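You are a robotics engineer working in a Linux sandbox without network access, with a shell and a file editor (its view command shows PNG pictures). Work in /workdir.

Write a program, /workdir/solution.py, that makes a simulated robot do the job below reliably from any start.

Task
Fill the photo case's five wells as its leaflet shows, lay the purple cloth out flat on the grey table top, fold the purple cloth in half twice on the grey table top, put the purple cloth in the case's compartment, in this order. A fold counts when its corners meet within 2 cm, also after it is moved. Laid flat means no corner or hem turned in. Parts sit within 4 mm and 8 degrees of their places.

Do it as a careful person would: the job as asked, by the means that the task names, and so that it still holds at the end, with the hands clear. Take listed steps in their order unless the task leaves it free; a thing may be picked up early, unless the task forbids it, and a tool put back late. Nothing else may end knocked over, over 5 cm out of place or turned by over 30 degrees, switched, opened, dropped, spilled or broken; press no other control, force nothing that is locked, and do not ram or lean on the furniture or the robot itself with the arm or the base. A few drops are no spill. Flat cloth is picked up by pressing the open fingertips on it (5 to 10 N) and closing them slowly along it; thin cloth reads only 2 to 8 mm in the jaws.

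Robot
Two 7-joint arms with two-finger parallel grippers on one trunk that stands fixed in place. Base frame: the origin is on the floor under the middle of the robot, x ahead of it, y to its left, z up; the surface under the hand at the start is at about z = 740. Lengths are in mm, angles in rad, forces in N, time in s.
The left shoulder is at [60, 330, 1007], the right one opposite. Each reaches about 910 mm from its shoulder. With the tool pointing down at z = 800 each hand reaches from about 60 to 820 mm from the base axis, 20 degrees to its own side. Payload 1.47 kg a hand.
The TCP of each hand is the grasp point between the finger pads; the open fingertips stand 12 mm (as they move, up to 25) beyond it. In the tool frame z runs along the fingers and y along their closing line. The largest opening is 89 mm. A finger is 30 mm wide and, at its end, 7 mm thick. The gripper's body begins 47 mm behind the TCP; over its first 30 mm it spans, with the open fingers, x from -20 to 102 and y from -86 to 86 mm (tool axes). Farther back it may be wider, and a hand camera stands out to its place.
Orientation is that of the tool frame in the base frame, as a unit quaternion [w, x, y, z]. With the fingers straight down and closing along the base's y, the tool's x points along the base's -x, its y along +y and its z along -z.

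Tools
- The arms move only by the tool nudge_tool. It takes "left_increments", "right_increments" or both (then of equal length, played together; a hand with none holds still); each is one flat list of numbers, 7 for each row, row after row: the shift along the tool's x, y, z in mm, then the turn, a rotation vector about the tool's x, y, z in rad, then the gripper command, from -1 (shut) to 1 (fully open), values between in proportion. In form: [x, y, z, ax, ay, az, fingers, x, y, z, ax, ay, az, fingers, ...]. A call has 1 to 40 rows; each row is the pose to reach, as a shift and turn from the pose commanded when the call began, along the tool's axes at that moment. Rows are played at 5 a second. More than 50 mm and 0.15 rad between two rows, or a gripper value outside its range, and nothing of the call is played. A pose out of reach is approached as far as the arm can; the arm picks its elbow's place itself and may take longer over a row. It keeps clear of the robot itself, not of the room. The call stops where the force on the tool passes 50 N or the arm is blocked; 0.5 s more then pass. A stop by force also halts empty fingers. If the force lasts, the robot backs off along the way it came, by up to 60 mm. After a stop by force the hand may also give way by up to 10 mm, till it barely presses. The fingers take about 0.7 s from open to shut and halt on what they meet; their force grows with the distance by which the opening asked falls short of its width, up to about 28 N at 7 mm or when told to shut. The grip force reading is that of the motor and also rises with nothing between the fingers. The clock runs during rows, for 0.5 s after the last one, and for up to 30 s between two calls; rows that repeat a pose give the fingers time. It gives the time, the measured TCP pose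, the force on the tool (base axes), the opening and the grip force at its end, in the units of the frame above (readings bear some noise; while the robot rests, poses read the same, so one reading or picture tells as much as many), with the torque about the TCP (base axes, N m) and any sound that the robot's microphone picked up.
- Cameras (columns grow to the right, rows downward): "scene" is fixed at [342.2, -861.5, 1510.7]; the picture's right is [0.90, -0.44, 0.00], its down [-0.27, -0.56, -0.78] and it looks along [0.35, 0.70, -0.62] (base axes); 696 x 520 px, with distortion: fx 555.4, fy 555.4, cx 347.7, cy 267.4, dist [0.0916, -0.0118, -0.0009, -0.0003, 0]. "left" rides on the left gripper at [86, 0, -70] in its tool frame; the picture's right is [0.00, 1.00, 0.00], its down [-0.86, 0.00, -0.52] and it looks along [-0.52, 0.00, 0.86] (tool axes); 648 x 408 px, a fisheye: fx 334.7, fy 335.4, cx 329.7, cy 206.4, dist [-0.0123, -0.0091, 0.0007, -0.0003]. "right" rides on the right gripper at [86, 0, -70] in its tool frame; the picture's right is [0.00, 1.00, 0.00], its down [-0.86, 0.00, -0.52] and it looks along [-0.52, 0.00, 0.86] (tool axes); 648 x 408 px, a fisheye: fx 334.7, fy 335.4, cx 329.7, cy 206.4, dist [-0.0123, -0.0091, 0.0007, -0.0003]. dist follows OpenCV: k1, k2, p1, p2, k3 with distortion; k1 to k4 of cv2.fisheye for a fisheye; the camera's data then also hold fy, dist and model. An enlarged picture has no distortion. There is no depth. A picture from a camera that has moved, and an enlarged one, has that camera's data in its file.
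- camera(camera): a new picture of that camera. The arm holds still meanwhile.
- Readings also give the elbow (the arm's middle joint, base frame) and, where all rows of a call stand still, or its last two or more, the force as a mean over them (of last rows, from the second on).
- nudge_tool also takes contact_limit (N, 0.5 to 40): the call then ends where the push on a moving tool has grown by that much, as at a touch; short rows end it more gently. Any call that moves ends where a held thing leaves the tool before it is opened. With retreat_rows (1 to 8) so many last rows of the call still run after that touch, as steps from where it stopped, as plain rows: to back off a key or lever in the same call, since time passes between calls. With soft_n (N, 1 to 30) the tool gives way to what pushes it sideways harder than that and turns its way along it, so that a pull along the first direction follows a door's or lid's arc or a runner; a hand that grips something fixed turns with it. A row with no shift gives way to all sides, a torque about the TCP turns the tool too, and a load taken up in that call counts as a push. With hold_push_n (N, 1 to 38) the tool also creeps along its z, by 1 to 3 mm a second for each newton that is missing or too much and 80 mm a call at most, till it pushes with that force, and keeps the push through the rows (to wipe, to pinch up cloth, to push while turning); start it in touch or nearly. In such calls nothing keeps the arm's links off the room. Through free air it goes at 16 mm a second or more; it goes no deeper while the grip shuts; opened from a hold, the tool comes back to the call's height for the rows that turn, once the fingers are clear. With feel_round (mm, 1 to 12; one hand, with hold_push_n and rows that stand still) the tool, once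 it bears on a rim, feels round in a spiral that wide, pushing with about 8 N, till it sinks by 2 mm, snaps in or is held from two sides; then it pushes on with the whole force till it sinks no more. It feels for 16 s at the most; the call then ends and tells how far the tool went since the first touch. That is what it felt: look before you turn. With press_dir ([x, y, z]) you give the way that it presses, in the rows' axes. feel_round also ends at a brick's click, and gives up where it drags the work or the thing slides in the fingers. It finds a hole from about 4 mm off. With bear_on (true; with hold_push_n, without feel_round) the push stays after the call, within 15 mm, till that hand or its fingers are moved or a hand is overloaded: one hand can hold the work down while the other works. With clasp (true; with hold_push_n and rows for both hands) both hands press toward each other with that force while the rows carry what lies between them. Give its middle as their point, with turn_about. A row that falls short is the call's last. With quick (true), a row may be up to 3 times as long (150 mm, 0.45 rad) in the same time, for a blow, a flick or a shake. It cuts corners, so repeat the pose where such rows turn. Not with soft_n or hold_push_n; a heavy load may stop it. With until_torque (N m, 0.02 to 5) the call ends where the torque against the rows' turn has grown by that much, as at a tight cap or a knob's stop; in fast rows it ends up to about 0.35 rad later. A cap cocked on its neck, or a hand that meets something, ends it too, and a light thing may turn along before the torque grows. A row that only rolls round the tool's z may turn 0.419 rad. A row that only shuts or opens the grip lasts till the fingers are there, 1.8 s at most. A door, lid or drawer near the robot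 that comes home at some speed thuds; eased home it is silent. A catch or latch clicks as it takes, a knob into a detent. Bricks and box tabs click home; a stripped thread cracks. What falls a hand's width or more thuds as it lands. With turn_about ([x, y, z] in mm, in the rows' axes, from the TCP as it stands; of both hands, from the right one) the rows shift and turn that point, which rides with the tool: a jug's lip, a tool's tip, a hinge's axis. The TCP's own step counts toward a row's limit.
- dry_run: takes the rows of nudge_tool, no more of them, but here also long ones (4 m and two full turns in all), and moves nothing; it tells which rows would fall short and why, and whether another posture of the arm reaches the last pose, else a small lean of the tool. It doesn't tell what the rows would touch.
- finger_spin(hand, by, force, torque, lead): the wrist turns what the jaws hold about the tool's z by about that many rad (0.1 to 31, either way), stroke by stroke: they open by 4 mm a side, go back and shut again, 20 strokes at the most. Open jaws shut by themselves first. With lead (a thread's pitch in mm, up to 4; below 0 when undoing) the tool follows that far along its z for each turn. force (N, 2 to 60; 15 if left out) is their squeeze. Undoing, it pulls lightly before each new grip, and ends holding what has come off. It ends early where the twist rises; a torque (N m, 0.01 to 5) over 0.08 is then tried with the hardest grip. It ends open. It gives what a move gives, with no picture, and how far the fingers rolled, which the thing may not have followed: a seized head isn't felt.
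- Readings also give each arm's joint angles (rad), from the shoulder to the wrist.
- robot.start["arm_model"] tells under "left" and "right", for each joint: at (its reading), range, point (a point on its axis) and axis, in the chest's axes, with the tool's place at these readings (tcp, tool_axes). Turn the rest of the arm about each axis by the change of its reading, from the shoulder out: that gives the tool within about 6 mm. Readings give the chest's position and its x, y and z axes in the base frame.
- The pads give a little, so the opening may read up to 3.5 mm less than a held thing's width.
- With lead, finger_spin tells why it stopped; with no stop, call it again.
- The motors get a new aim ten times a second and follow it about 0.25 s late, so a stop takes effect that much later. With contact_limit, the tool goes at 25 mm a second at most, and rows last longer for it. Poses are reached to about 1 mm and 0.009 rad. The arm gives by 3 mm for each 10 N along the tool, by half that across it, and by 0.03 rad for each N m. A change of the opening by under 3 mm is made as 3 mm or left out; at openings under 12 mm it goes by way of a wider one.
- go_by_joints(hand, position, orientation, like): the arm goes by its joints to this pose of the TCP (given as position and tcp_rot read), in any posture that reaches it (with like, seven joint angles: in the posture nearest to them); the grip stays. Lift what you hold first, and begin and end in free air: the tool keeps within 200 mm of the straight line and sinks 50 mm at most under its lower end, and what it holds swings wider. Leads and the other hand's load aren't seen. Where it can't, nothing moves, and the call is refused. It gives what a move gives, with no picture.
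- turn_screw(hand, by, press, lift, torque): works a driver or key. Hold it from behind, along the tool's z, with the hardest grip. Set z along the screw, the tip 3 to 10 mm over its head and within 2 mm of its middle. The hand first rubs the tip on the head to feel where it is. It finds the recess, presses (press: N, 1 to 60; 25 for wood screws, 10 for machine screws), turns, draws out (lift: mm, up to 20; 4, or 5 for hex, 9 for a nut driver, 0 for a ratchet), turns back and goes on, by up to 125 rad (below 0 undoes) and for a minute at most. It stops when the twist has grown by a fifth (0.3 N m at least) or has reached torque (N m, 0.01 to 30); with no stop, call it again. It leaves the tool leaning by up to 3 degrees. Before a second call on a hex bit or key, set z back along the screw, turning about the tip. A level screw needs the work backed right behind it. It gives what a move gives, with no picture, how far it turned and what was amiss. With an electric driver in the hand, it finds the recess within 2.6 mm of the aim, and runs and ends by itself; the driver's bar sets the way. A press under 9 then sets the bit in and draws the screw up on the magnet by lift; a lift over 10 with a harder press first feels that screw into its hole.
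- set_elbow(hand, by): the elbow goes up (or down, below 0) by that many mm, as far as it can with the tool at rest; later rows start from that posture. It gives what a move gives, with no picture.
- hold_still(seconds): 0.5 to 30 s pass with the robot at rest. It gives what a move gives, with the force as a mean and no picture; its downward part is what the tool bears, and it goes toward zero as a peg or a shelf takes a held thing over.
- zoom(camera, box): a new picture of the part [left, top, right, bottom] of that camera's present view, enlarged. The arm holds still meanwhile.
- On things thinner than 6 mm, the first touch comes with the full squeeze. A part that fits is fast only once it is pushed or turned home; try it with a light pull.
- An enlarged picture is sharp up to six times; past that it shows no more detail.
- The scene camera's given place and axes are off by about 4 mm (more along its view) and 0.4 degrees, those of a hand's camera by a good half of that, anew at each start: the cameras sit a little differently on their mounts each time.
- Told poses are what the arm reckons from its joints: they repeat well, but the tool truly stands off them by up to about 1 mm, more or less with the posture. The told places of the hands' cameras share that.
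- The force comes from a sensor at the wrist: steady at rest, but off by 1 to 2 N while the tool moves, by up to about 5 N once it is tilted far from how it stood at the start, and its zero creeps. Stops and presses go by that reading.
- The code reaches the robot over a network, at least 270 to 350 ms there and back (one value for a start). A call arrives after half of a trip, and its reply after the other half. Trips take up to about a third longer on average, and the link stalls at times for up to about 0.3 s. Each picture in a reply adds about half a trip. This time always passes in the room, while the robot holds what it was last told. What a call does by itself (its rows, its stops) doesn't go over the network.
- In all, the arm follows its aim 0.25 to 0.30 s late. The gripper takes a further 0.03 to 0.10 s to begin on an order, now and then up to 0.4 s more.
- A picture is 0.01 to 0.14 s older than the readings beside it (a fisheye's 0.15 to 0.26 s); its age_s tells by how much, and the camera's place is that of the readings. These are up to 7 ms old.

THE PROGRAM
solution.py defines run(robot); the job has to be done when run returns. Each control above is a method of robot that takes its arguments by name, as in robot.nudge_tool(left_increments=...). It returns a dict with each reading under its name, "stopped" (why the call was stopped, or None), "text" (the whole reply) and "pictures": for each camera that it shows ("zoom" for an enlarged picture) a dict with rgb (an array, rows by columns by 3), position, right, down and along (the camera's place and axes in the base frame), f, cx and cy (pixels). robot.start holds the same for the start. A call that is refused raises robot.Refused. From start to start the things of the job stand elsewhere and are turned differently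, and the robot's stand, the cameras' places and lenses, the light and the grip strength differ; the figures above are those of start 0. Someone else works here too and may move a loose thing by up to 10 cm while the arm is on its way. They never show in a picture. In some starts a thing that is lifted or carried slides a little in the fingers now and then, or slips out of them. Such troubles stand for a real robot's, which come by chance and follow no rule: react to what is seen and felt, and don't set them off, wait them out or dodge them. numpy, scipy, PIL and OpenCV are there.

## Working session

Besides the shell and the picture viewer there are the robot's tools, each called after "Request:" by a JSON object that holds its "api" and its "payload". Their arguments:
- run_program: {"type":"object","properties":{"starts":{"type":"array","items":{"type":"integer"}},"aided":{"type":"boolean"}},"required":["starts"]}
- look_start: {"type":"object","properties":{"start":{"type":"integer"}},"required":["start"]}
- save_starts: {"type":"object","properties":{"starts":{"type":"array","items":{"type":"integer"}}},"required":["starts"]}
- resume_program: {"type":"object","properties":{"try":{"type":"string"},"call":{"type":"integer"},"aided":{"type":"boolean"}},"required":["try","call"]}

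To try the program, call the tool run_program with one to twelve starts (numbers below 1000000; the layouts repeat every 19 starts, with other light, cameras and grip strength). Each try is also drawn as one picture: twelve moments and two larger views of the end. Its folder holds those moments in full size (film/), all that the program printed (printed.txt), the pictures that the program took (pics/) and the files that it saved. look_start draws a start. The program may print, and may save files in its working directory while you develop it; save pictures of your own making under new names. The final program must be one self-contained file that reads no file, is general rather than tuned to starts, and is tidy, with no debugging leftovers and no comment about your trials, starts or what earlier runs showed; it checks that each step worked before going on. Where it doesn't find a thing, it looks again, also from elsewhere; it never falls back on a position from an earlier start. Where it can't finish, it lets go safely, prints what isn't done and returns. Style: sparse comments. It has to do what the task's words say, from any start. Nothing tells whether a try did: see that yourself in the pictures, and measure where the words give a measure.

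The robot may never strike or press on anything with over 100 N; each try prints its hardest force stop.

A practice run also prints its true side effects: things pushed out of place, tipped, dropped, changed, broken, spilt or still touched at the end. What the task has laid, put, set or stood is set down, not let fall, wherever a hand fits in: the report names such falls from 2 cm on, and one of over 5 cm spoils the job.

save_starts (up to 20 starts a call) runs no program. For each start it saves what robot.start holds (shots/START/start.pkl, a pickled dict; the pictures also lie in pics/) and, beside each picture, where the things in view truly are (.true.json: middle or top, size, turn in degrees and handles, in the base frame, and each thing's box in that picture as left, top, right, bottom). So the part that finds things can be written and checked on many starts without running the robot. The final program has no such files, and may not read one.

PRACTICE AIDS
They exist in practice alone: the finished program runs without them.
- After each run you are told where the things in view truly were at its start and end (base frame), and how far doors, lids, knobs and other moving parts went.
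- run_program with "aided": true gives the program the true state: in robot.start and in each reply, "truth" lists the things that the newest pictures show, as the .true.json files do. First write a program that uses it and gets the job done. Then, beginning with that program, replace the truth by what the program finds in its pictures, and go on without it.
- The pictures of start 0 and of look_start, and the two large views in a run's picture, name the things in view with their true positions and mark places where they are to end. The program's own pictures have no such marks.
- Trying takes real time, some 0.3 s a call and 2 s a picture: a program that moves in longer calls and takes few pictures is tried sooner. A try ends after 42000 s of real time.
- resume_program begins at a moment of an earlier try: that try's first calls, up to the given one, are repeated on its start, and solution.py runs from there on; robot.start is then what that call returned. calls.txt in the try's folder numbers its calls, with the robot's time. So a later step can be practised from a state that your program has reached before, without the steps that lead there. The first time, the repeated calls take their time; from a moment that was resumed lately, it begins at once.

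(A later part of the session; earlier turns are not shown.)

Request:
{"api": "run_program", "payload": {"starts": [151,152,153,154,155,156,157,158,159,160,161,162], "aided": true}}

```text
start 151: the program ran to its end; ended at 940 s after 318 calls; force stops 0; side effects: none; picture: runs/064_start151/film.png
truly, at the start (base frame, mm): orange photo case middle [560.0, -205.0, 753.0], turned -80.0 degrees; puck light middle [673.0, -425.0, 765.0], turned -90.0 degrees; macro lens middle [423.0, -425.0, 768.0], turned -90.0 degrees; ball head middle [503.0, -445.0, 777.0], turned -176.0 degrees; putty pot middle [599.0, -436.0, 767.0], turned -134.0 degrees; lens spray middle [525.0, -399.0, 780.0], turned -179.0 degrees; purple cloth middle [487.0, 62.0, 758.0], its own corners [[499.0, 198.0, 741.0], [534.0, 68.0, 741.0], [380.0, 5.0, 761.0], [390.0, 9.0, 741.0]], 23% lying open; grey table top top [749.0, -60.0, 740.0], turned 90.0 degrees; case's compartment top [616.0, -196.0, 745.0], turned -80.0 degrees
truly, at the end (base frame, mm): orange photo case middle [560.0, -205.0, 753.0], turned -80.0 degrees; puck light middle [673.0, -425.0, 765.0], turned -90.0 degrees; macro lens middle [423.0, -425.0, 768.0], turned -90.0 degrees; ball head middle [503.0, -445.0, 777.0], turned -176.0 degrees; putty pot middle [599.0, -436.0, 767.0], turned -134.0 degrees; lens spray middle [525.0, -399.0, 780.0], turned -179.0 degrees; purple cloth middle [489.0, 122.0, 747.0], its own corners [[504.0, 195.0, 746.0], [479.0, 191.0, 741.0], [539.0, 223.0, 753.0], [493.0, -25.0, 771.0]], 40% lying open; grey table top top [749.0, -60.0, 740.0], turned 90.0 degrees; case's compartment top [616.0, -196.0, 745.0], turned -80.0 degrees; narrow plywood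 board middle [555.0, -425.0, 744.0], turned -90.0 degrees
Stopped: CAP. Not done: lay the cloth flat, fold the cloth, fold the cloth again, put the cloth in the compartment.

start 152: the program ran to its end; ended at 937 s after 306 calls; force stops 0; side effects: none; picture: runs/064_start152/film.png
truly, at the start (base frame, mm): orange photo case middle [561.0, -133.0, 753.0], turned -84.0 degrees; puck light middle [625.0, -392.0, 765.0], turned -102.0 degrees; macro lens middle [380.0, -341.0, 768.0], turned -102.0 degrees; ball head middle [435.0, -373.0, 777.0], turned 132.0 degrees; putty pot middle [562.0, -387.0, 767.0], turned -48.0 degrees; lens spray middle [497.0, -365.0, 780.0], turned -102.0 degrees; purple cloth middle [423.0, 136.0, 759.0], its own corners [[456.0, 253.0, 741.0], [487.0, 131.0, 741.0], [344.0, 104.0, 741.0], [334.0, 107.0, 741.0]], 25% lying open; grey table top top [699.0, -10.0, 740.0], turned 90.0 degrees; case's compartment top [617.0, -127.0, 745.0], turned -84.0 degrees; narrow plywood board middle [510.0, -368.0, 744.0], turned -102.0 degrees
truly, at the end (base frame, mm): orange photo case middle [561.0, -133.0, 753.0], turned -84.0 degrees; puck light middle [625.0, -392.0, 765.0], turned -102.0 degrees; macro lens middle [380.0, -341.0, 768.0], turned -102.0 degrees; ball head middle [435.0, -373.0, 777.0], turned 132.0 degrees; putty pot middle [562.0, -387.0, 767.0], turned -48.0 degrees; lens spray middle [497.0, -365.0, 780.0], turned -102.0 degrees; purple cloth middle [528.0, 137.0, 748.0], its own corners [[755.0, 144.0, 749.0], [558.0, 118.0, 749.0], [291.0, 119.0, 737.0], [514.0, 130.0, 740.0]], 51% lying open; grey table top top [699.0, -10.0, 740.0], turned 90.0 degrees; case's compartment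 top [617.0, -127.0, 745.0], turned -84.0 degrees; narrow plywood board middle [510.0, -368.0, 744.0], turned -102.0 degrees; cross coupler middle [645.0, -535.0, 753.0], turned -45.0 degrees; teal gear motor middle [645.0, -636.0, 758.0], turned -90.0 degrees
Stopped: CAP. Not done: lay the cloth flat, fold the cloth, fold the cloth again, put the cloth in the compartment.

start 153: the program ran to its end; ended at 913 s after 349 calls; force stops 0; side effects: none; picture: runs/064_start153/film.png
truly, at the start (base frame, mm): orange photo case middle [572.0, -289.0, 753.0], turned -99.0 degrees; puck light middle [625.0, -537.0, 765.0], turned -96.0 degrees; macro lens middle [376.0, -512.0, 768.0], turned -96.0 degrees; ball head middle [439.0, -518.0, 777.0], turned -96.0 degrees; putty pot middle [551.0, -530.0, 767.0], turned -96.0 degrees; lens spray middle [494.0, -524.0, 780.0], turned -96.0 degrees; purple cloth middle [436.0, -91.0, 761.0], its own corners [[423.0, 28.0, 741.0], [506.0, -63.0, 741.0], [377.0, -218.0, 740.0], [378.0, -183.0, 752.0]], 22% lying open; grey table top top [699.0, -160.0, 740.0], turned 90.0 degrees; case's compartment top [627.0, -297.0, 745.0], turned -99.0 degrees; narrow plywood board middle [507.0, -525.0, 744.0], turned -96.0 degrees
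truly, at the end (base frame, mm): orange photo case middle [572.0, -289.0, 753.0], turned -99.0 degrees; puck light middle [625.0, -537.0, 765.0], turned -96.0 degrees; macro lens middle [376.0, -512.0, 768.0], turned -96.0 degrees; ball head middle [439.0, -518.0, 777.0], turned -96.0 degrees; putty pot middle [551.0, -530.0, 767.0], turned -96.0 degrees; lens spray middle [494.0, -524.0, 780.0], turned -96.0 degrees; purple cloth middle [600.0, -50.0, 744.0], its own corners [[701.0, 10.0, 741.0], [693.0, -7.0, 741.0], [667.0, 45.0, 741.0], [701.0, 7.0, 741.0]], 27% lying open; grey table top top [699.0, -160.0, 740.0], turned 90.0 degrees; case's compartment top [627.0, -297.0, 745.0], turned -99.0 degrees; narrow plywood board middle [507.0, -525.0, 744.0], turned -96.0 degrees
Stopped: CAP. Not done: lay the cloth flat, fold the cloth, fold the cloth again, put the cloth in the compartment.

start 154: the program ran to its end; ended at 896 s after 348 calls; force stops 0; side effects: none; picture: runs/064_start154/film.png
truly, at the start (base frame, mm): orange photo case middle [480.0, -259.0, 753.0], turned -80.0 degrees; puck light middle [572.0, -470.0, 765.0], turned -87.0 degrees; macro lens middle [322.0, -484.0, 768.0], turned -87.0 degrees; ball head middle [386.0, -481.0, 777.0], turned -87.0 degrees; putty pot middle [463.0, -485.0, 767.0], turned -143.0 degrees; lens spray middle [414.0, -410.0, 762.0], turned -175.0 degrees; purple cloth middle [369.0, -30.0, 757.0], its own corners [[383.0, 95.0, 741.0], [422.0, -28.0, 741.0], [264.0, -122.0, 757.0], [232.0, -77.0, 723.0]], 29% lying open; grey table top top [649.0, -110.0, 740.0], turned 90.0 degrees; case's compartment top [535.0, -250.0, 745.0], turned -80.0 degrees; narrow plywood board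 middle [454.0, -477.0, 744.0], turned -87.0 degrees; cross coupler middle [595.0, -635.0, 753.0], turned -45.0 degrees
truly, at the end (base frame, mm): orange photo case middle [480.0, -259.0, 753.0], turned -80.0 degrees; puck light middle [572.0, -470.0, 765.0], turned -87.0 degrees; macro lens middle [322.0, -484.0, 768.0], turned -87.0 degrees; ball head middle [386.0, -481.0, 777.0], turned -87.0 degrees; putty pot middle [463.0, -485.0, 767.0], turned -143.0 degrees; lens spray middle [414.0, -410.0, 762.0], turned -175.0 degrees; purple cloth middle [539.0, -243.0, 748.0], its own corners [[450.0, -171.0, 749.0], [448.0, -169.0, 747.0], [455.0, -169.0, 746.0], [454.0, -171.0, 746.0]], 25% lying open; grey table top top [649.0, -110.0, 740.0], turned 90.0 degrees; case's compartment top [535.0, -250.0, 745.0], turned -80.0 degrees; narrow plywood board middle [454.0, -477.0, 744.0], turned -87.0 degrees; cross coupler middle [595.0, -635.0, 753.0], turned -45.0 degrees
Done: the wells are filled and the cloth lies folded in the compartment.

start 155: the program ran to its end; ended at 937 s after 299 calls; force stops 0; side effects: none; picture: runs/064_start155/film.png
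truly, at the start (base frame, mm): orange photo case middle [478.0, -64.0, 753.0], turned -26.0 degrees; puck light middle [455.0, -406.0, 765.0], turned -51.0 degrees; macro lens middle [288.0, -347.0, 768.0], turned 82.0 degrees; ball head middle [282.0, -410.0, 777.0], turned 7.0 degrees; putty pot middle [458.0, -302.0, 756.0], turned 6.0 degrees; lens spray middle [357.0, -366.0, 780.0], turned -177.0 degrees; purple cloth middle [359.0, 141.0, 759.0], its own corners [[376.0, 259.0, 741.0], [438.0, 158.0, 741.0], [296.0, 77.0, 762.0], [389.0, 100.0, 791.0]], 22% lying open; grey table top top [599.0, -10.0, 740.0], turned 90.0 degrees; case's compartment top [503.0, -13.0, 745.0], turned -26.0 degrees; narrow plywood board middle [405.0, -375.0, 744.0], turned -90.0 degrees; cross coupler middle [545.0, -535.0, 753.0], turned -45.0 degrees
truly, at the end (base frame, mm): orange photo case middle [480.0, -102.0, 753.0], turned -7.0 degrees; puck light middle [455.0, -406.0, 765.0], turned -51.0 degrees; macro lens middle [288.0, -347.0, 768.0], turned 82.0 degrees; ball head middle [282.0, -410.0, 777.0], turned 7.0 degrees; putty pot middle [458.0, -302.0, 756.0], turned 6.0 degrees; lens spray middle [357.0, -366.0, 780.0], turned -177.0 degrees; purple cloth middle [738.0, 288.0, 742.0], its own corners [[823.0, 82.0, 768.0], [558.0, 207.0, 741.0], [697.0, 468.0, 680.0], [688.0, 368.0, 741.0]], 65% lying open; grey table top top [599.0, -10.0, 740.0], turned 90.0 degrees; case's compartment top [488.0, -47.0, 745.0], turned -7.0 degrees; narrow plywood board middle [405.0, -375.0, 744.0], turned -90.0 degrees; cross coupler middle [545.0, -535.0, 753.0], turned -45.0 degrees; teal gear motor middle [545.0, -636.0, 758.0], turned -90.0 degrees; nylon spacer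 middle [640.0, -530.0, 758.0], turned -90.0 degrees; nylon spacer middle [640.0, -560.0, 758.0], turned -90.0 degrees; brass thumb nut middle [640.0, -590.0, 754.0], turned -90.0 degrees; pin rack middle [640.0, -575.0, 747.0], turned -90.0 degrees
truly, parts that move: door lever turns from 0 (shut) to 40 (open) degrees: -0 at the start, -0 to -0 on the way, -0 at the end
Stopped: CAP. Not done: lay the cloth flat, fold the cloth, fold the cloth again, put the cloth in the compartment.

start 156: the program ran to its end; ended at 819 s after 281 calls; force stops 0; side effects: none; picture: runs/064_start156/film.png
truly, at the start (base frame, mm): orange photo case middle [520.0, -154.0, 753.0], turned -93.0 degrees; puck light middle [528.0, -390.0, 765.0], turned -93.0 degrees; macro lens middle [278.0, -377.0, 768.0], turned -93.0 degrees; ball head middle [342.0, -380.0, 777.0], turned -93.0 degrees; putty pot middle [454.0, -386.0, 767.0], turned -93.0 degrees; lens spray middle [378.0, -309.0, 751.0], turned 177.0 degrees; purple cloth middle [398.0, 168.0, 758.0], its own corners [[426.0, 287.0, 741.0], [479.0, 178.0, 741.0], [343.0, 120.0, 761.0], [383.0, 94.0, 757.0]], 23% lying open; grey table top top [599.0, -10.0, 740.0], turned 90.0 degrees; case's compartment top [576.0, -157.0, 745.0], turned -93.0 degrees; narrow plywood board middle [410.0, -384.0, 744.0], turned -93.0 degrees
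truly, at the end (base frame, mm): orange photo case middle [521.0, -156.0, 753.0], turned -94.0 degrees; puck light middle [528.0, -390.0, 765.0], turned -93.0 degrees; macro lens middle [278.0, -377.0, 768.0], turned -93.0 degrees; ball head middle [342.0, -380.0, 777.0], turned -93.0 degrees; putty pot middle [454.0, -386.0, 767.0], turned -93.0 degrees; lens spray middle [378.0, -309.0, 751.0], turned 177.0 degrees; purple cloth middle [582.0, -159.0, 748.0], its own corners [[667.0, -82.0, 753.0], [669.0, -85.0, 746.0], [676.0, -90.0, 746.0], [654.0, -92.0, 773.0]], 27% lying open; grey table top top [599.0, -10.0, 740.0], turned 90.0 degrees; case's compartment top [577.0, -160.0, 745.0], turned -94.0 degrees; narrow plywood board middle [410.0, -384.0, 744.0], turned -93.0 degrees; cross coupler middle [545.0, -535.0, 753.0], turned -45.0 degrees; teal gear motor middle [545.0, -636.0, 758.0], turned -90.0 degrees; nylon spacer middle [640.0, -530.0, 758.0], turned -90.0 degrees; nylon spacer middle [640.0, -560.0, 758.0], turned -90.0 degrees; brass thumb nut middle [640.0, -590.0, 754.0], turned -90.0 degrees; pin rack middle [640.0, -575.0, 747.0], turned -90.0 degrees
Done: the wells are filled and the cloth lies folded in the compartment.

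start 157: the program ran to its end; ended at 978 s after 353 calls; force stops 0; side effects: none; picture: runs/064_start157/film.png
truly, at the start (base frame, mm): orange photo case middle [382.0, -109.0, 753.0], turned 10.0 degrees; puck light middle [524.0, -384.0, 765.0], turned -105.0 degrees; macro lens middle [278.0, -398.0, 768.0], turned -89.0 degrees; ball head middle [353.0, -347.0, 777.0], turned 7.0 degrees; putty pot middle [453.0, -371.0, 767.0], turned -89.0 degrees; lens spray middle [396.0, -373.0, 780.0], turned -89.0 degrees; purple cloth middle [376.0, 158.0, 761.0], its own corners [[392.0, 261.0, 741.0], [427.0, 128.0, 741.0], [279.0, 91.0, 769.0], [278.0, 98.0, 741.0]], 24% lying open; grey table top top [599.0, -10.0, 740.0], turned 90.0 degrees; case's compartment top [372.0, -54.0, 745.0], turned 10.0 degrees; narrow plywood board middle [409.0, -372.0, 744.0], turned -89.0 degrees
truly, at the end (base frame, mm): orange photo case middle [386.0, -121.0, 753.0], turned 8.0 degrees; puck light middle [524.0, -384.0, 765.0], turned -105.0 degrees; macro lens middle [278.0, -398.0, 768.0], turned -89.0 degrees; ball head middle [353.0, -347.0, 777.0], turned 7.0 degrees; putty pot middle [453.0, -371.0, 767.0], turned -89.0 degrees; lens spray middle [396.0, -373.0, 780.0], turned -89.0 degrees; purple cloth middle [376.0, -67.0, 748.0], its own corners [[278.0, -12.0, 752.0], [299.0, 14.0, 755.0], [288.0, 10.0, 747.0], [285.0, -7.0, 746.0]], 28% lying open; case's compartment top [378.0, -65.0, 745.0], turned 8.0 degrees; narrow plywood board middle [409.0, -372.0, 744.0], turned -89.0 degrees; cross coupler middle [545.0, -535.0, 753.0], turned -45.0 degrees; teal gear motor middle [545.0, -636.0, 758.0], turned -90.0 degrees;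 nylon spacer middle [640.0, -530.0, 758.0], turned -90.0 degrees; nylon spacer middle [640.0, -560.0, 758.0], turned -90.0 degrees; brass thumb nut middle [640.0, -590.0, 754.0], turned -90.0 degrees; pin rack middle [640.0, -575.0, 747.0], turned -90.0 degrees; brass thumb nut middle [640.0, -620.0, 754.0], turned -90.0 degrees
truly, parts that move: door lever turns from 0 (shut) to 40 (open) degrees: -0 at the start, -0 to -0 on the way, -0 at the end
Stopped: CAP. Not done: lay the cloth flat, fold the cloth, fold the cloth again, put the cloth in the compartment.

start 158: the program ran to its end; ended at 1039 s after 364 calls; force stops 0; side effects: none; picture: runs/064_start158/film.png
truly, at the start (base frame, mm): orange photo case middle [514.0, -195.0, 753.0], turned -104.0 degrees; puck light middle [578.0, -427.0, 765.0], turned -96.0 degrees; macro lens middle [331.0, -426.0, 768.0], turned -14.0 degrees; ball head middle [394.0, -436.0, 777.0], turned -147.0 degrees; putty pot middle [505.0, -419.0, 767.0], turned -96.0 degrees; lens spray middle [450.0, -428.0, 780.0], turned 75.0 degrees; purple cloth middle [400.0, 36.0, 761.0], its own corners [[368.0, 158.0, 741.0], [453.0, 47.0, 741.0], [312.0, -51.0, 745.0], [341.0, -30.0, 741.0]], 25% lying open; grey table top top [649.0, -60.0, 740.0], turned 90.0 degrees; case's compartment top [569.0, -209.0, 745.0], turned -104.0 degrees; narrow plywood board middle [461.0, -414.0, 744.0], turned -96.0 degrees; cross coupler middle [595.0, -585.0, 753.0], turned -45.0 degrees; nylon spacer middle [690.0, -580.0, 758.0], turned -90.0 degrees; nylon spacer middle [690.0, -610.0, 758.0], turned -90.0 degrees; roller post middle [765.0, -558.0, 760.0], turned -90.0 degrees; teal gear motor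 middle [595.0, -686.0, 758.0], turned -90.0 degrees; pin rack middle [690.0, -625.0, 747.0], turned -90.0 degrees
truly, at the end (base frame, mm): orange photo case middle [514.0, -195.0, 753.0], turned -104.0 degrees; puck light middle [578.0, -427.0, 765.0], turned -96.0 degrees; macro lens middle [331.0, -426.0, 768.0], turned -14.0 degrees; ball head middle [394.0, -436.0, 777.0], turned -147.0 degrees; putty pot middle [505.0, -419.0, 767.0], turned -96.0 degrees; lens spray middle [450.0, -428.0, 780.0], turned 75.0 degrees; purple cloth middle [559.0, 118.0, 755.0], its own corners [[645.0, 118.0, 761.0], [664.0, 119.0, 748.0], [392.0, 141.0, 752.0], [446.0, 88.0, 773.0]], 30% lying open; grey table top top [649.0, -60.0, 740.0], turned 90.0 degrees; case's compartment top [569.0, -209.0, 745.0], turned -104.0 degrees; narrow plywood board middle [461.0, -414.0, 744.0], turned -96.0 degrees; cross coupler middle [595.0, -585.0, 753.0], turned -45.0 degrees; teal gear motor middle [595.0, -686.0, 758.0], turned -90.0 degrees; nylon spacer middle [690.0, -580.0, 758.0], turned -90.0 degrees
Stopped: CAP. Not done: lay the cloth flat, fold the cloth, fold the cloth again, put the cloth in the compartment.

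start 159: the program ran to its end; ended at 924 s after 315 calls; force stops 0; side effects: none; picture: runs/064_start159/film.png
truly, at the start (base frame, mm): orange photo case middle [445.0, -109.0, 753.0], turned -45.0 degrees; puck light middle [519.0, -400.0, 765.0], turned 2.0 degrees; macro lens middle [275.0, -394.0, 768.0], turned 136.0 degrees; ball head middle [337.0, -375.0, 777.0], turned -90.0 degrees; putty pot middle [438.0, -408.0, 767.0], turned 1.0 degrees; lens spray middle [410.0, -364.0, 780.0], turned -70.0 degrees; purple cloth middle [377.0, 144.0, 759.0], its own corners [[387.0, 256.0, 741.0], [435.0, 139.0, 741.0], [269.0, 68.0, 741.0], [364.0, 52.0, 782.0]], 23% lying open; grey table top top [599.0, -10.0, 740.0], turned 90.0 degrees; case's compartment top [485.0, -70.0, 745.0], turned -45.0 degrees; narrow plywood board middle [405.0, -375.0, 744.0], turned -90.0 degrees
truly, at the end (base frame, mm): orange photo case middle [442.0, -109.0, 753.0], turned -44.0 degrees; puck light middle [519.0, -400.0, 765.0], turned 2.0 degrees; macro lens middle [275.0, -394.0, 768.0], turned 136.0 degrees; ball head middle [337.0, -375.0, 777.0], turned -90.0 degrees; putty pot middle [438.0, -408.0, 767.0], turned 1.0 degrees; lens spray middle [410.0, -364.0, 780.0], turned -70.0 degrees; purple cloth middle [523.0, 200.0, 752.0], its own corners [[399.0, 133.0, 741.0], [688.0, 261.0, 752.0], [665.0, 252.0, 755.0], [387.0, 248.0, 770.0]], 37% lying open; grey table top top [599.0, -10.0, 740.0], turned 90.0 degrees; case's compartment top [481.0, -68.0, 745.0], turned -44.0 degrees; narrow plywood board middle [405.0, -375.0, 744.0], turned -90.0 degrees; cross coupler middle [545.0, -535.0, 753.0], turned -45.0 degrees; teal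 gear motor middle [545.0, -636.0, 758.0], turned -90.0 degrees; nylon spacer middle [640.0, -530.0, 758.0], turned -90.0 degrees; nylon spacer middle [640.0, -560.0, 758.0], turned -90.0 degrees; brass thumb nut middle [640.0, -590.0, 754.0], turned -90.0 degrees; pin rack middle [640.0, -575.0, 747.0], turned -90.0 degrees
truly, parts that move: door lever turns from 0 (shut) to 40 (open) degrees: -0 at the start, -0 to -0 on the way, -0 at the end
Stopped: CAP. Not done: lay the cloth flat, fold the cloth, fold the cloth again, put the cloth in the compartment.

start 160: the program ran to its end; ended at 111 s after 30 calls; force stops 0; side effects: none; picture: runs/064_start160/film.png
truly, at the start (base frame, mm): orange photo case middle [563.0, -163.0, 753.0], turned 89.0 degrees; puck light middle [625.0, -403.0, 765.0], turned -148.0 degrees; macro lens middle [373.0, -375.0, 768.0], turned -90.0 degrees; ball head middle [455.0, -292.0, 766.0], turned -69.0 degrees; putty pot middle [549.0, -375.0, 767.0], turned -90.0 degrees; lens spray middle [597.0, -299.0, 762.0], turned -177.0 degrees; purple cloth middle [420.0, 127.0, 758.0], its own corners [[447.0, 248.0, 741.0], [481.0, 125.0, 741.0], [297.0, 87.0, 760.0], [389.0, 33.0, 790.0]], 24% lying open; grey table top top [699.0, -10.0, 740.0], turned 90.0 degrees; case's compartment top [507.0, -162.0, 745.0], turned 89.0 degrees; narrow plywood board middle [505.0, -375.0, 744.0], turned -90.0 degrees
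truly, at the end (base frame, mm): orange photo case middle [563.0, -163.0, 753.0], turned 89.0 degrees; puck light middle [625.0, -403.0, 765.0], turned -148.0 degrees; macro lens middle [373.0, -375.0, 768.0], turned -90.0 degrees; ball head middle [455.0, -292.0, 766.0], turned -69.0 degrees; putty pot middle [549.0, -375.0, 767.0], turned -90.0 degrees; lens spray middle [597.0, -299.0, 762.0], turned -177.0 degrees; purple cloth middle [570.0, 133.0, 743.0], its own corners [[679.0, 322.0, 741.0], [678.0, 47.0, 741.0], [427.0, -53.0, 756.0], [410.0, 281.0, 741.0]], 78% lying open; grey table top top [699.0, -10.0, 740.0], turned 90.0 degrees; case's compartment top [507.0, -162.0, 745.0], turned 89.0 degrees; narrow plywood board middle [505.0, -375.0, 744.0], turned -90.0 degrees; cross coupler middle [645.0, -535.0, 753.0], turned -45.0 degrees; teal gear motor middle [645.0, -636.0, 758.0], turned -90.0 degrees
Stopped: row 1 steps farther than a row can; nothing moved. Not done: lay the cloth flat, fold the cloth, fold the cloth again, put the cloth in the compartment.

start 161: the program ran to its end; ended at 861 s after 317 calls; force stops 0; side effects: none; picture: runs/064_start161/film.png
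truly, at the start (base frame, mm): orange photo case middle [425.0, -301.0, 753.0], turned -75.0 degrees; puck light middle [523.0, -525.0, 765.0], turned -90.0 degrees; macro lens middle [279.0, -502.0, 768.0], turned -112.0 degrees; ball head middle [337.0, -525.0, 777.0], turned -90.0 degrees; putty pot middle [449.0, -525.0, 767.0], turned -90.0 degrees; lens spray middle [352.0, -456.0, 751.0], turned 137.0 degrees; purple cloth middle [388.0, 1.0, 760.0], its own corners [[395.0, 116.0, 741.0], [452.0, -10.0, 741.0], [312.0, -42.0, 741.0], [317.0, -39.0, 741.0]], 23% lying open; grey table top top [599.0, -160.0, 740.0], turned 90.0 degrees; case's compartment top [479.0, -286.0, 745.0], turned -75.0 degrees; narrow plywood board middle [405.0, -525.0, 744.0], turned -90.0 degrees; cross coupler middle [545.0, -685.0, 753.0], turned -45.0 degrees; photo kit leaflet middle [821.0, -345.0, 873.0], turned -91.0 degrees
truly, at the end (base frame, mm): orange photo case middle [425.0, -301.0, 753.0], turned -75.0 degrees; puck light middle [523.0, -525.0, 765.0], turned -90.0 degrees; macro lens middle [279.0, -502.0, 768.0], turned -112.0 degrees; ball head middle [337.0, -525.0, 777.0], turned -90.0 degrees; putty pot middle [449.0, -525.0, 767.0], turned -90.0 degrees; lens spray middle [352.0, -456.0, 751.0], turned 137.0 degrees; purple cloth middle [469.0, -280.0, 747.0], its own corners [[370.0, -219.0, 751.0], [370.0, -221.0, 750.0], [370.0, -221.0, 752.0], [391.0, -233.0, 748.0]], 27% lying open; grey table top top [599.0, -160.0, 740.0], turned 90.0 degrees; case's compartment top [479.0, -286.0, 745.0], turned -75.0 degrees; narrow plywood board middle [405.0, -525.0, 744.0], turned -90.0 degrees; cross coupler middle [545.0, -685.0, 753.0], turned -45.0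 degrees
Done: the wells are filled and the cloth lies folded in the compartment.

start 162: the program ran to its end; ended at 937 s after 317 calls; force stops 0; side effects: none; picture: runs/064_start162/film.png
truly, at the start (base frame, mm): orange photo case middle [591.0, -153.0, 753.0], turned 4.0 degrees; puck light middle [573.0, -442.0, 765.0], turned -121.0 degrees; macro lens middle [329.0, -397.0, 768.0], turned -96.0 degrees; ball head middle [392.0, -403.0, 777.0], turned -96.0 degrees; putty pot middle [504.0, -414.0, 767.0], turned -96.0 degrees; lens spray middle [447.0, -409.0, 780.0], turned -96.0 degrees; purple cloth middle [421.0, -7.0, 762.0], its own corners [[401.0, 100.0, 741.0], [488.0, 17.0, 741.0], [364.0, -54.0, 741.0], [450.0, -75.0, 767.0]], 20% lying open; grey table top top [649.0, -60.0, 740.0], turned 90.0 degrees; case's compartment top [588.0, -97.0, 745.0], turned 4.0 degrees; narrow plywood board middle [460.0, -410.0, 744.0], turned -96.0 degrees
truly, at the end (base frame, mm): orange photo case middle [591.0, -153.0, 753.0], turned 4.0 degrees; puck light middle [573.0, -442.0, 765.0], turned -121.0 degrees; macro lens middle [329.0, -397.0, 768.0], turned -96.0 degrees; ball head middle [392.0, -403.0, 777.0], turned -96.0 degrees; putty pot middle [504.0, -414.0, 767.0], turned -96.0 degrees; lens spray middle [447.0, -409.0, 780.0], turned -96.0 degrees; purple cloth middle [466.0, 131.0, 751.0], its own corners [[436.0, 120.0, 741.0], [360.0, 169.0, 781.0], [667.0, 172.0, 750.0], [384.0, 129.0, 761.0]], 29% lying open; grey table top top [649.0, -60.0, 740.0], turned 90.0 degrees; narrow plywood board middle [460.0, -410.0, 744.0], turned -96.0 degrees; cross coupler middle [595.0, -585.0, 753.0], turned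 -45.0 degrees; teal gear motor middle [595.0, -686.0, 758.0], turned -90.0 degrees; nylon spacer middle [690.0, -580.0, 758.0], turned -90.0 degrees
Stopped: CAP. Not done: lay the cloth flat, fold the cloth, fold the cloth again, put the cloth in the compartment.
```

```bash
cd /workdir; for d in runs/064_start*; do echo "== $d"; grep "PROXY\|REP\|SUCCESS\|nipped\|scooped\|NO \|again$" $d/log.txt | grep -v "fold the cloth again" | cut -c1-200 | sed 's/\.0\b//g'; done; tail -12 runs/064_start160/log.txt | cut -c1-250
```

```text
== runs/064_start151
  REP fwd [-0, 3, -1, -2] lat [175, -170, -175, 170] z [0, 0, 0, 0]
  PROXY B 15 [2, 4.3] [[-128, 116, 118, -123], [129, 137, 139, 130], [0, 0, 0, 0]] 115
  REP fwd [5, -3, -5, 3] lat [130, -123, -126, 120] z [0, 0, 0, 1]
  REP fwd [8, -6, -8, 6] lat [176, -170, -175, 169] z [0, 0, 0, 1]
  PROXY C 13 [2.3, 2] [[-125, 116, 119, -118], [139, 149, 150, 141], [0, 0, 1, 1]] 153
  REP fwd [11, -10, -12, 10] lat [130, -123, -129, 123] z [0, 0, 0, 1]
  REP fwd [17, -16, -17, 16] lat [173, -168, -173, 168] z [0, 0, 1, 1]
  PROXY D 12 [3.1, 2.3] [[-107, 111, 112, -101], [141, 137, 137, 142], [0, 0, 1, 0]] 189
  REP fwd [7, -6, -6, 5] lat [122, -118, -120, 116] z [0, 0, 1, 0]
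  REP fwd [10, -9, -10, 9] lat [175, -171, -173, 170] z [0, 0, 1, 0]
  PROXY E 11 [3.5, 2.3] [[-121, 125, 127, -117], [141, 135, 137, 142], [0, 0, 1, 1]] 223
  REP fwd [-4, 4, 3, -3] lat [128, -126, -128, 126] z [0, 0, 1, 1]
  REP fwd [-4, 4, 4, -4] lat [173, -172, -174, 172] z [0, 0, 1, 1]
NO WAY
PHASE again
== runs/064_start152
  REP fwd [-1, -0, -1, 2] lat [173, -168, -173, 168] z [0, 0, 0, 13]
  PROXY C 13 [3.2, 2.4] [[-113, 116, 119, -107], [139, 133, 132, 136], [0, 0, 0, 13]] 137
  REP fwd [-8, 4, 9, -5] lat [124, -117, -126, 118] z [0, 4, 0, 13]
  REP fwd [-9, 6, 9, -6] lat [173, -166, -174, 166] z [0, 1, 0, 13]
  PROXY D 19 [4, 2.4] [[-80, 85, 92, -72], [164, 158, 158, 159], [2, 0, 0, 14]] 174
  REP fwd [-9, 6, 8, -4] lat [97, -91, -97, 91] z [1, 1, 0, 14]
  REP fwd [-9, 6, 8, -4] lat [97, -91, -97, 91] z [1, 1, 0, 14]
  REP fwd [-9, 6, 8, -4] lat [97, -91, -97, 91] z [1, 1, 0, 14]
PHASE again
== runs/064_start153
  REP fwd [-3, 3, 1, -1] lat [-173, 163, 179, -168] z [0, 12, 0, 0]
  PROXY D 25 [1.5, 1.5] [[134, -126, -151, 140], [146, 132, 130, 140], [0, 12, 0, 0]] 111
  REP fwd [-8, 4, 7, -3] lat [-140, 128, 153, -141] z [0, 12, 0, 0]
  REP fwd [-11, 8, 10, -7] lat [-170, 158, 179, -167] z [0, 12, 0, 0]
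  PROXY E 45 [2.3, 2.3] [[127, -126, -148, 124], [138, 105, 97, 136], [0, 11, 0, 0]] 145
  REP fwd [-24, 18, 27, -22] lat [-146, 134, 155, -143] z [0, 12, 0, 0]
  REP fwd [-30, 25, 32, -27] lat [-171, 159, 176, -164] z [0, 12, 0, 0]
  PROXY A 34 [2.7, 2.7] [[114, -108, -127, 111], [127, 104, 95, 126], [0, 12, 0, 0]] 182
  REP fwd [-30, 25, 33, -28] lat [-123, 113, 129, -119] z [0, 11, 0, 0]
  REP fwd [-46, 41, 48, -43] lat [-166, 156, 170, -160] z [0, 11, 0, 0]
  REP fwd [-46, 42, 49, -45] lat [-166, 156, 170, -160] z [0, 11, 0, 0]
PHASE again
  REP fwd [-1, 1, 3, -3] lat [-173, 166, 175, -168] z [0, 0, 0, 0]
  PROXY B 14 [1.9, 2.7] [[113, -108, -122, 114], [136, 135, 131, 134], [0, 1, 0, 0]] 308
  REP fwd [-3, 3, 5, -4] lat [-119, 111, 125, -116] z [0, 0, 0, 0]
  REP fwd [-4, 4, 6, -6] lat [-174, 163, 177, -166] z [0, 1, 0, 0]
  PROXY C 16 [2.7, 1.9] [[106, -105, -118, 103], [139, 136, 136, 142], [0, 1, 0, 0]] 345
== runs/064_start154
  REP fwd [-1, 1, 2, -1] lat [167, 175, -170, -172] z [2, 1, 0, 0]
  PROXY E 7 [3.5, 4.3] [[-113, -120, 117, 115], [151, 152, 147, 149], [1, 0, 1, 1]] 96
  REP fwd [1, -1, 1, -1] lat [131, 137, -135, -133] z [2, 1, 0, 0]
  REP fwd [2, -0, 0, -2] lat [169, 174, -172, -171] z [1, 0, 0, 0]
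  PROXY A 5 [3.2, 4.9] [[-115, -119, 118, 117], [137, 139, 135, 136], [1, 0, 1, 1]] 133
  REP fwd [-1, -3, 3, 1] lat [120, 124, -123, -121] z [1, 0, 0, 1]
  REP fwd [-1, -3, 2, 2] lat [170, 174, -172, -172] z [1, 0, 0, 1]
  PROXY B 6 [2.7, 2.7] [[-108, -114, 111, 109], [141, 144, 140, 142], [1, 0, 1, 1]] 167
  REP fwd [4, 3, -6, -2] lat [118, 126, -120, -125] z [1, 0, 1, 0]
  REP fwd [7, 6, -8, -5] lat [167, 174, -168, -174] z [1, 0, 1, 0]
  PROXY C 8 [2.4, 4.1] [[-116, -123, 115, 120], [139, 140, 139, 135], [1, 0, 1, 1]] 205
  REP fwd [4, 3, -6, -1] lat [120, 127, -121, -126] z [1, 0, 1, 0]
  REP fwd [7, 5, -8, -4] lat [169, 175, -170, -174] z [1, 0, 0, 1]
  PROXY D 13 [3.5, 5.7] [[-107, -114, 117, 116], [139, 142, 131, 130], [1, 0, 1, 2]] 244
  REP fwd [3, 1, -2, -2] lat [117, 123, -121, -119] z [1, 0, 0, 1]
  REP fwd [3, 1, -3, -2] lat [170, 175, -173, -172] z [1, 0, 0, 1]
  PROXY E 7 [3.2, 5.1] [[-123, -130, 128, 127], [139, 142, 136, 135], [1, 0, 0, 2]] 280
  REP fwd [11, 10, -10, -11] lat [133, 139, -138, -135] z [1, 0, 0, 1]
  REP fwd [14, 12, -13, -13] lat [169, 174, -173, -170] z [1, 0, 0, 1]
  PROXY A 12 [2.4, 2.4] [[-118, -122, 123, 121], [132, 135, 123, 124], [1, 0, 1, 2]] 316
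  REP fwd [-6, -6, -2, 14] lat [1, -2, 5, -3] z [2, 0, 0, 0]
  REP fwd [-6, -6, -2, 14] lat [1, -2, 5, -3] z [2, 0, 0, 0]
  nipped 4.3 336
  REP fwd [1, -1, -1, 1] lat [-2, -4, 3, 2] z [8, 6, 5, 5]
SUCCESS
== runs/064_start155
  REP fwd [-10, 24, -7, -7] lat [-178, -148, 162, 165] z [1, 0, 0, 0]
  PROXY A 48 [3.1, 2.7] [[105, 78, -110, -112], [140, 105, 139, 139], [0, 0, 0, 0]] 203
  REP fwd [-9, 24, -8, -6] lat [-121, -89, 104, 106] z [0, 0, 0, 0]
  REP fwd [-18, 15, -1, 3] lat [-126, -92, 119, 99] z [0, 0, 4, 1]
  REP fwd [-19, 15, 0, 3] lat [-177, -144, 169, 152] z [-3, 0, 1, 1]
NO WAY
PHASE again
== runs/064_start156
  REP fwd [-4, -2, -5, 10] lat [-174, 168, 173, -166] z [0, 4, 4, 23]
  PROXY B 17 [3.6, 4.3] [[109, -109, -112, 102], [145, 141, 143, 130], [0, 5, 6, 22]] 211
  REP fwd [-6, -0, -3, 10] lat [-113, 110, 114, -110] z [0, 4, 4, 22]
  REP fwd [-7, -0, -3, 10] lat [-167, 164, 168, -165] z [0, 4, 4, 22]
  PROXY C 21 [3.6, 4.8] [[86, -75, -79, 86], [166, 167, 170, 150], [0, 5, 6, 21]] 246
  REP fwd [-5, -1, 8, -1] lat [1, 2, 8, -12] z [6, 0, 2, 23]
  REP fwd [-5, -1, 8, -1] lat [1, 2, 8, -12] z [6, 0, 2, 23]
  scooped [3.2]
  REP fwd [-4, -1, 7, -2] lat [3, 3, 7, -13] z [12, 5, 5, 32]
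SUCCESS
== runs/064_start157
  REP fwd [4, -2, -1, -2] lat [173, -171, -172, 170] z [0, 0, 0, 0]
  PROXY C 7 [3.8, 2.8] [[-106, 109, 108, -103], [140, 141, 140, 144], [0, 0, 1, 0]] 89
  REP fwd [0, 0, 1, -2] lat [114, -113, -113, 113] z [0, 0, 0, 0]
  REP fwd [-1, 2, 2, -2] lat [172, -171, -171, 170] z [0, 0, 1, 0]
  PROXY D 36 [3.1, 4.9] [[-117, 97, 98, -116], [128, 158, 157, 130], [0, 0, 1, 0]] 125
  REP fwd [10, -9, -9, 8] lat [111, -110, -111, 110] z [0, 0, 1, 0]
  REP fwd [15, -14, -16, 15] lat [168, -167, -169, 168] z [0, 0, 0, 0]
NO WAY
PHASE again
  REP fwd [-0, 1, 2, -2] lat [172, 169, -172, -170] z [8, 5, 0, 1]
  PROXY E 4 [3.8, 2.8] [[-118, -118, 116, 115], [144, 143, 142, 144], [9, 6, 0, 0]] 216
  REP fwd [-6, -4, 6, 4] lat [123, 122, -123, -122] z [7, 5, 0, 0]
  REP fwd [-11, -8, 10, 10] lat [169, 169, -169, -170] z [7, 6, 0, 0]
  PROXY A 21 [3.5, 4.5] [[-104, -103, 89, 90], [146, 144, 160, 160], [8, 6, 0, 0]] 250
  REP fwd [1, 2, -1, -1] lat [104, 103, -102, -105] z [7, 4, 0, 0]
  REP fwd [1, 2, -1, -1] lat [167, 166, -165, -168] z [7, 5, 0, 0]
  PROXY B 20 [3.1, 2.1] [[-83, -91, 80, 78], [155, 153, 169, 164], [9, 7, 0, 1]] 282
  REP fwd [-1, -11, -3, 15] lat [-1, 13, -6, -7] z [18, 0, 0, 0]
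  REP fwd [-1, -11, -3, 15] lat [-1, 13, -6, -7] z [18, 0, 0, 0]
  nipped 2.1 302
  REP fwd [16, -17, -7, 8] lat [-0, 2, -5, 2] z [12, 13, 6, 5]
  REP fwd [16, -17, -8, 9] lat [-1, 3, -4, 2] z [12, 13, 6, 5]
  REP fwd [16, -16, -8, 8] lat [-1, 3, -4, 2] z [12, 13, 6, 5]
== runs/064_start158
  REP fwd [0, 2, -2, -1] lat [176, -168, -176, 168] z [0, 0, 0, 1]
  PROXY D 12 [1.9, 1.9] [[-130, 118, 124, -119], [131, 133, 135, 133], [0, 0, 0, 1]] 93
  REP fwd [2, -1, -2, 1] lat [133, -125, -131, 124] z [0, 0, 0, 0]
  REP fwd [2, 0, -2, 0] lat [176, -169, -175, 168] z [0, 0, 0, 0]
  REP fwd [2, -0, -3, 1] lat [176, -169, -175, 168] z [0, 0, 0, 0]
PHASE again
  REP fwd [-4, -3, 8, -1] lat [175, 169, -176, -169] z [6, 4, 0, 0]
  PROXY E 21 [1.9, 1.9] [[-127, -125, 139, 132], [143, 135, 126, 133], [6, 1, 0, 0]] 199
  REP fwd [-14, 0, 10, 3] lat [134, 131, -136, -129] z [5, 0, 0, 0]
  REP fwd [-16, -2, 12, 6] lat [172, 168, -171, -168] z [6, 0, 0, 0]
  PROXY A fail
  REP fwd [-22, -4, 15, 11] lat [155, 160, -160, -156] z [6, 0, 0, 0]
  REP fwd [-23, -4, 15, 12] lat [169, 173, -172, -171] z [5, 0, 0, 0]
  PROXY B fail
  REP fwd [-34, -14, 25, 23] lat [164, 171, -168, -166] z [6, 0, 0, 0]
  REP fwd [-35, -16, 27, 25] lat [167, 173, -169, -171] z [5, 0, 0, 1]
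  REP fwd [-34, -16, 26, 24] lat [167, 173, -168, -171] z [5, 0, 0, 0]
  PROXY C fail
  REP fwd [-38, -19, 29, 29] lat [158, 171, -165, -164] z [5, 0, 0, 0]
  REP fwd [-41, -22, 32, 31] lat [163, 174, -167, -171] z [5, 0, 0, 0]
  REP fwd [-41, -23, 33, 32] lat [163, 174, -166, -170] z [5, 0, 0, 0]
PHASE again
== runs/064_start159
  REP fwd [-4, 1, 6, -3] lat [-174, 162, 175, -164] z [0, 20, 0, 0]
  PROXY E 18 [2.4, 1.7] [[127, -121, -137, 127], [138, 126, 124, 138], [1, 20, 0, 0]] 147
  REP fwd [-6, 6, 8, -7] lat [-136, 127, 141, -131] z [1, 18, 0, 0]
  REP fwd [-8, 7, 9, -8] lat [-173, 163, 177, -167] z [1, 18, 0, 0]
  PROXY A 16 [3.1, 2.9] [[109, -96, -112, 105], [140, 134, 136, 140], [0, 20, 0, 0]] 181
  REP fwd [-3, 2, 4, -3] lat [-121, 111, 125, -115] z [0, 17, 0, 0]
  REP fwd [-0, 1, 1, -2] lat [-173, 162, 177, -166] z [0, 17, 0, 0]
  REP fwd [-1, 1, 2, -2] lat [-173, 163, 177, -167] z [0, 17, 0, 0]
PHASE again
== runs/064_start160
== runs/064_start161
  REP fwd [-4, -4, -6, 14] lat [-163, -172, 173, 161] z [0, 0, 2, -1]
  PROXY B 24 [3.6, 2.9] [[105, 108, -103, -91], [135, 136, 143, 122], [0, 0, 0, -1]] 114
  REP fwd [-2, -3, -5, 10] lat [-107, -111, 120, 97] z [0, 0, 0, -1]
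  REP fwd [-0, -1, -7, 8] lat [-165, -169, 178, 156] z [0, 0, 0, -1]
  PROXY C 26 [4.3, 4.3] [[111, 114, -110, -89], [134, 135, 140, 126], [0, 0, 0, -1]] 148
  REP fwd [1, -0, -7, 7] lat [-107, -110, 119, 98] z [0, 1, 0, -1]
  REP fwd [4, 3, -12, 4] lat [-166, -169, 177, 157] z [0, 0, 0, -1]
  PROXY D 26 [6.8, 2.3] [[102, 104, -103, -84], [142, 142, 146, 128], [0, 1, 0, -1]] 184
  REP fwd [0, -1, -8, 8] lat [-102, -104, 113, 93] z [0, 1, 0, -1]
  REP fwd [4, 3, -12, 5] lat [-162, -165, 174, 153] z [0, 1, 0, -1]
  PROXY E 24 [4.3, 4.9] [[121, 123, -119, -103], [138, 138, 146, 128], [0, 0, 0, -1]] 216
  REP fwd [8, 8, -17, 1] lat [-122, -124, 131, 114] z [0, 0, 0, 0]
  REP fwd [15, 15, -25, -5] lat [-166, -168, 175, 159] z [0, 0, 0, -1]
  PROXY A 24 [3.6, 3.6] [[107, 107, -103, -87], [139, 140, 146, 129], [0, 0, 0, -1]] 251
  REP fwd [5, 4, -13, 4] lat [-106, -107, 116, 96] z [0, 0, 0, -1]
  REP fwd [11, 11, -19, -2] lat [-165, -167, 176, 156] z [0, 1, 0, -1]
  PROXY B 24 [3.2, 4.3] [[142, 144, -146, -126], [141, 140, 142, 127], [0, 1, 0, -1]] 284
  REP fwd [-6, 7, -9, 9] lat [-4, -8, -2, 14] z [3, 5, 3, 2]
  REP fwd [-6, 7, -9, 9] lat [-4, -8, -2, 14] z [3, 5, 3, 2]
  nipped 3.6 305
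  REP fwd [-4, -2, -2, 9] lat [-5, -5, -5, 16] z [10, 9, 11, 7]
SUCCESS
== runs/064_start162
  REP fwd [8, -14, -4, 9] lat [-174, 161, 175, -162] z [0, 0, 2, 0]
  PROXY C 20 [2.1, 2.1] [[127, -110, -122, 115], [134, 144, 135, 134], [0, 0, 1, 0]] 110
  REP fwd [8, -11, -4, 7] lat [-127, 116, 128, -117] z [0, 0, 1, 0]
  REP fwd [10, -13, -6, 9] lat [-177, 167, 177, -167] z [0, 0, 1, 0]
  PROXY D 45 [2.7, 2.1] [[97, -108, -134, 99], [143, 129, 118, 141], [0, 0, 7, 0]] 146
  REP fwd [17, -22, -15, 20] lat [-124, 110, 139, -124] z [0, 0, 7, 0]
  REP fwd [19, -23, -15, 19] lat [-167, 152, 178, -163] z [1, 0, 7, 0]
NO WAY
PHASE again
   true [[679, 322, 741], [678, 47, 741], [427, -53, 756], [411, 281, 741]] 0.78 759.0 d [275, 271, 335, 271, 452, 355]
  way 16.5 [('l', [675.0, 276.0], 208), ('r', [432.0, 264.0], 4)] -267 -> [485.0, 355.0] 90 [[0, -5, -9, -9, -9, -9, 0], [10, 9, 9, 9, 9, 9, 5]]
  neat same 90 [np.float64(11.521193153519075)] 2.5
[23] set_elbow {hand: right, by: 10.0} real=7.7/293 t=87.4 R[368.2,-429.6,1031.4] F[-0.3,0.0,-0.1] w49.6 q[0.1,-0.6,-0.3,2.3,-0.2,1.3,1.9]
[24] {left: 20, right: 20} real=3.5/297 t=93.2 L[571.4,218.8,974.2] F[0.0,0.0,-0.1] w66.9 q[-0.0,0.0,0.3,2.0,-0.1,0.9,0.5] R[402.0,-54.2,926.2] F[-0.4,0.2,0.1] w49.6 q[0.9,-0.1,-0.2,2.3,-0.1,0.9,-0.0]
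STOPPED row 1 steps farther than a row can; nothing moved
[25] {left: 40, contact_limit: 3} real=5.6/303 t=102.4 L[572.3,219.1,774.9] F[0.2,0.0,-0.2] w49.6 q[-0.0,0.4,0.2,2.2,-0.3,0.4,0.8]
[26] {left: 3, contact_limit: 3} real=3.1/306 t=103.9 L[571.1,218.8,768.1] F[0.1,-0.1,0.5] w49.6 q[0.0,0.4,0.2,2.2,-0.4,0.3,0.8] !! ["stopped in row 3 (left hand): the force on the tool changed by as much as was asked; the commanded pose now lies on 
[27] {left: 4} real=3.7/309 t=106.0 L[571.1,219.0,768.0] F[-0.1,0.0,-0.2] w63.6 q[0.0,0.4,0.2,2.2,-0.4,0.3,0.8]
[28] {left: 6} real=1.6/311 t=108.0 L[571.4,218.7,868.6] F[0.1,0.1,-0.4] w63.6 q[-0.1,0.2,0.3,2.2,-0.2,0.6,0.6]
[29] {left: 10, right: 10} real=2.0/313 t=111.2 L[369.8,430.0,1031.0] F[0.1,0.0,-0.5] w63.6 q[-0.3,-0.5,-0.0,2.3,-0.0,1.3,0.2] R[369.1,-430.3,1032.5] F[-0.1,0.1,0.0] w49.6 q[0.4,-0.6,-0.5,2.3,-0.3,1.4,-0.1]
END 1 111.2
```

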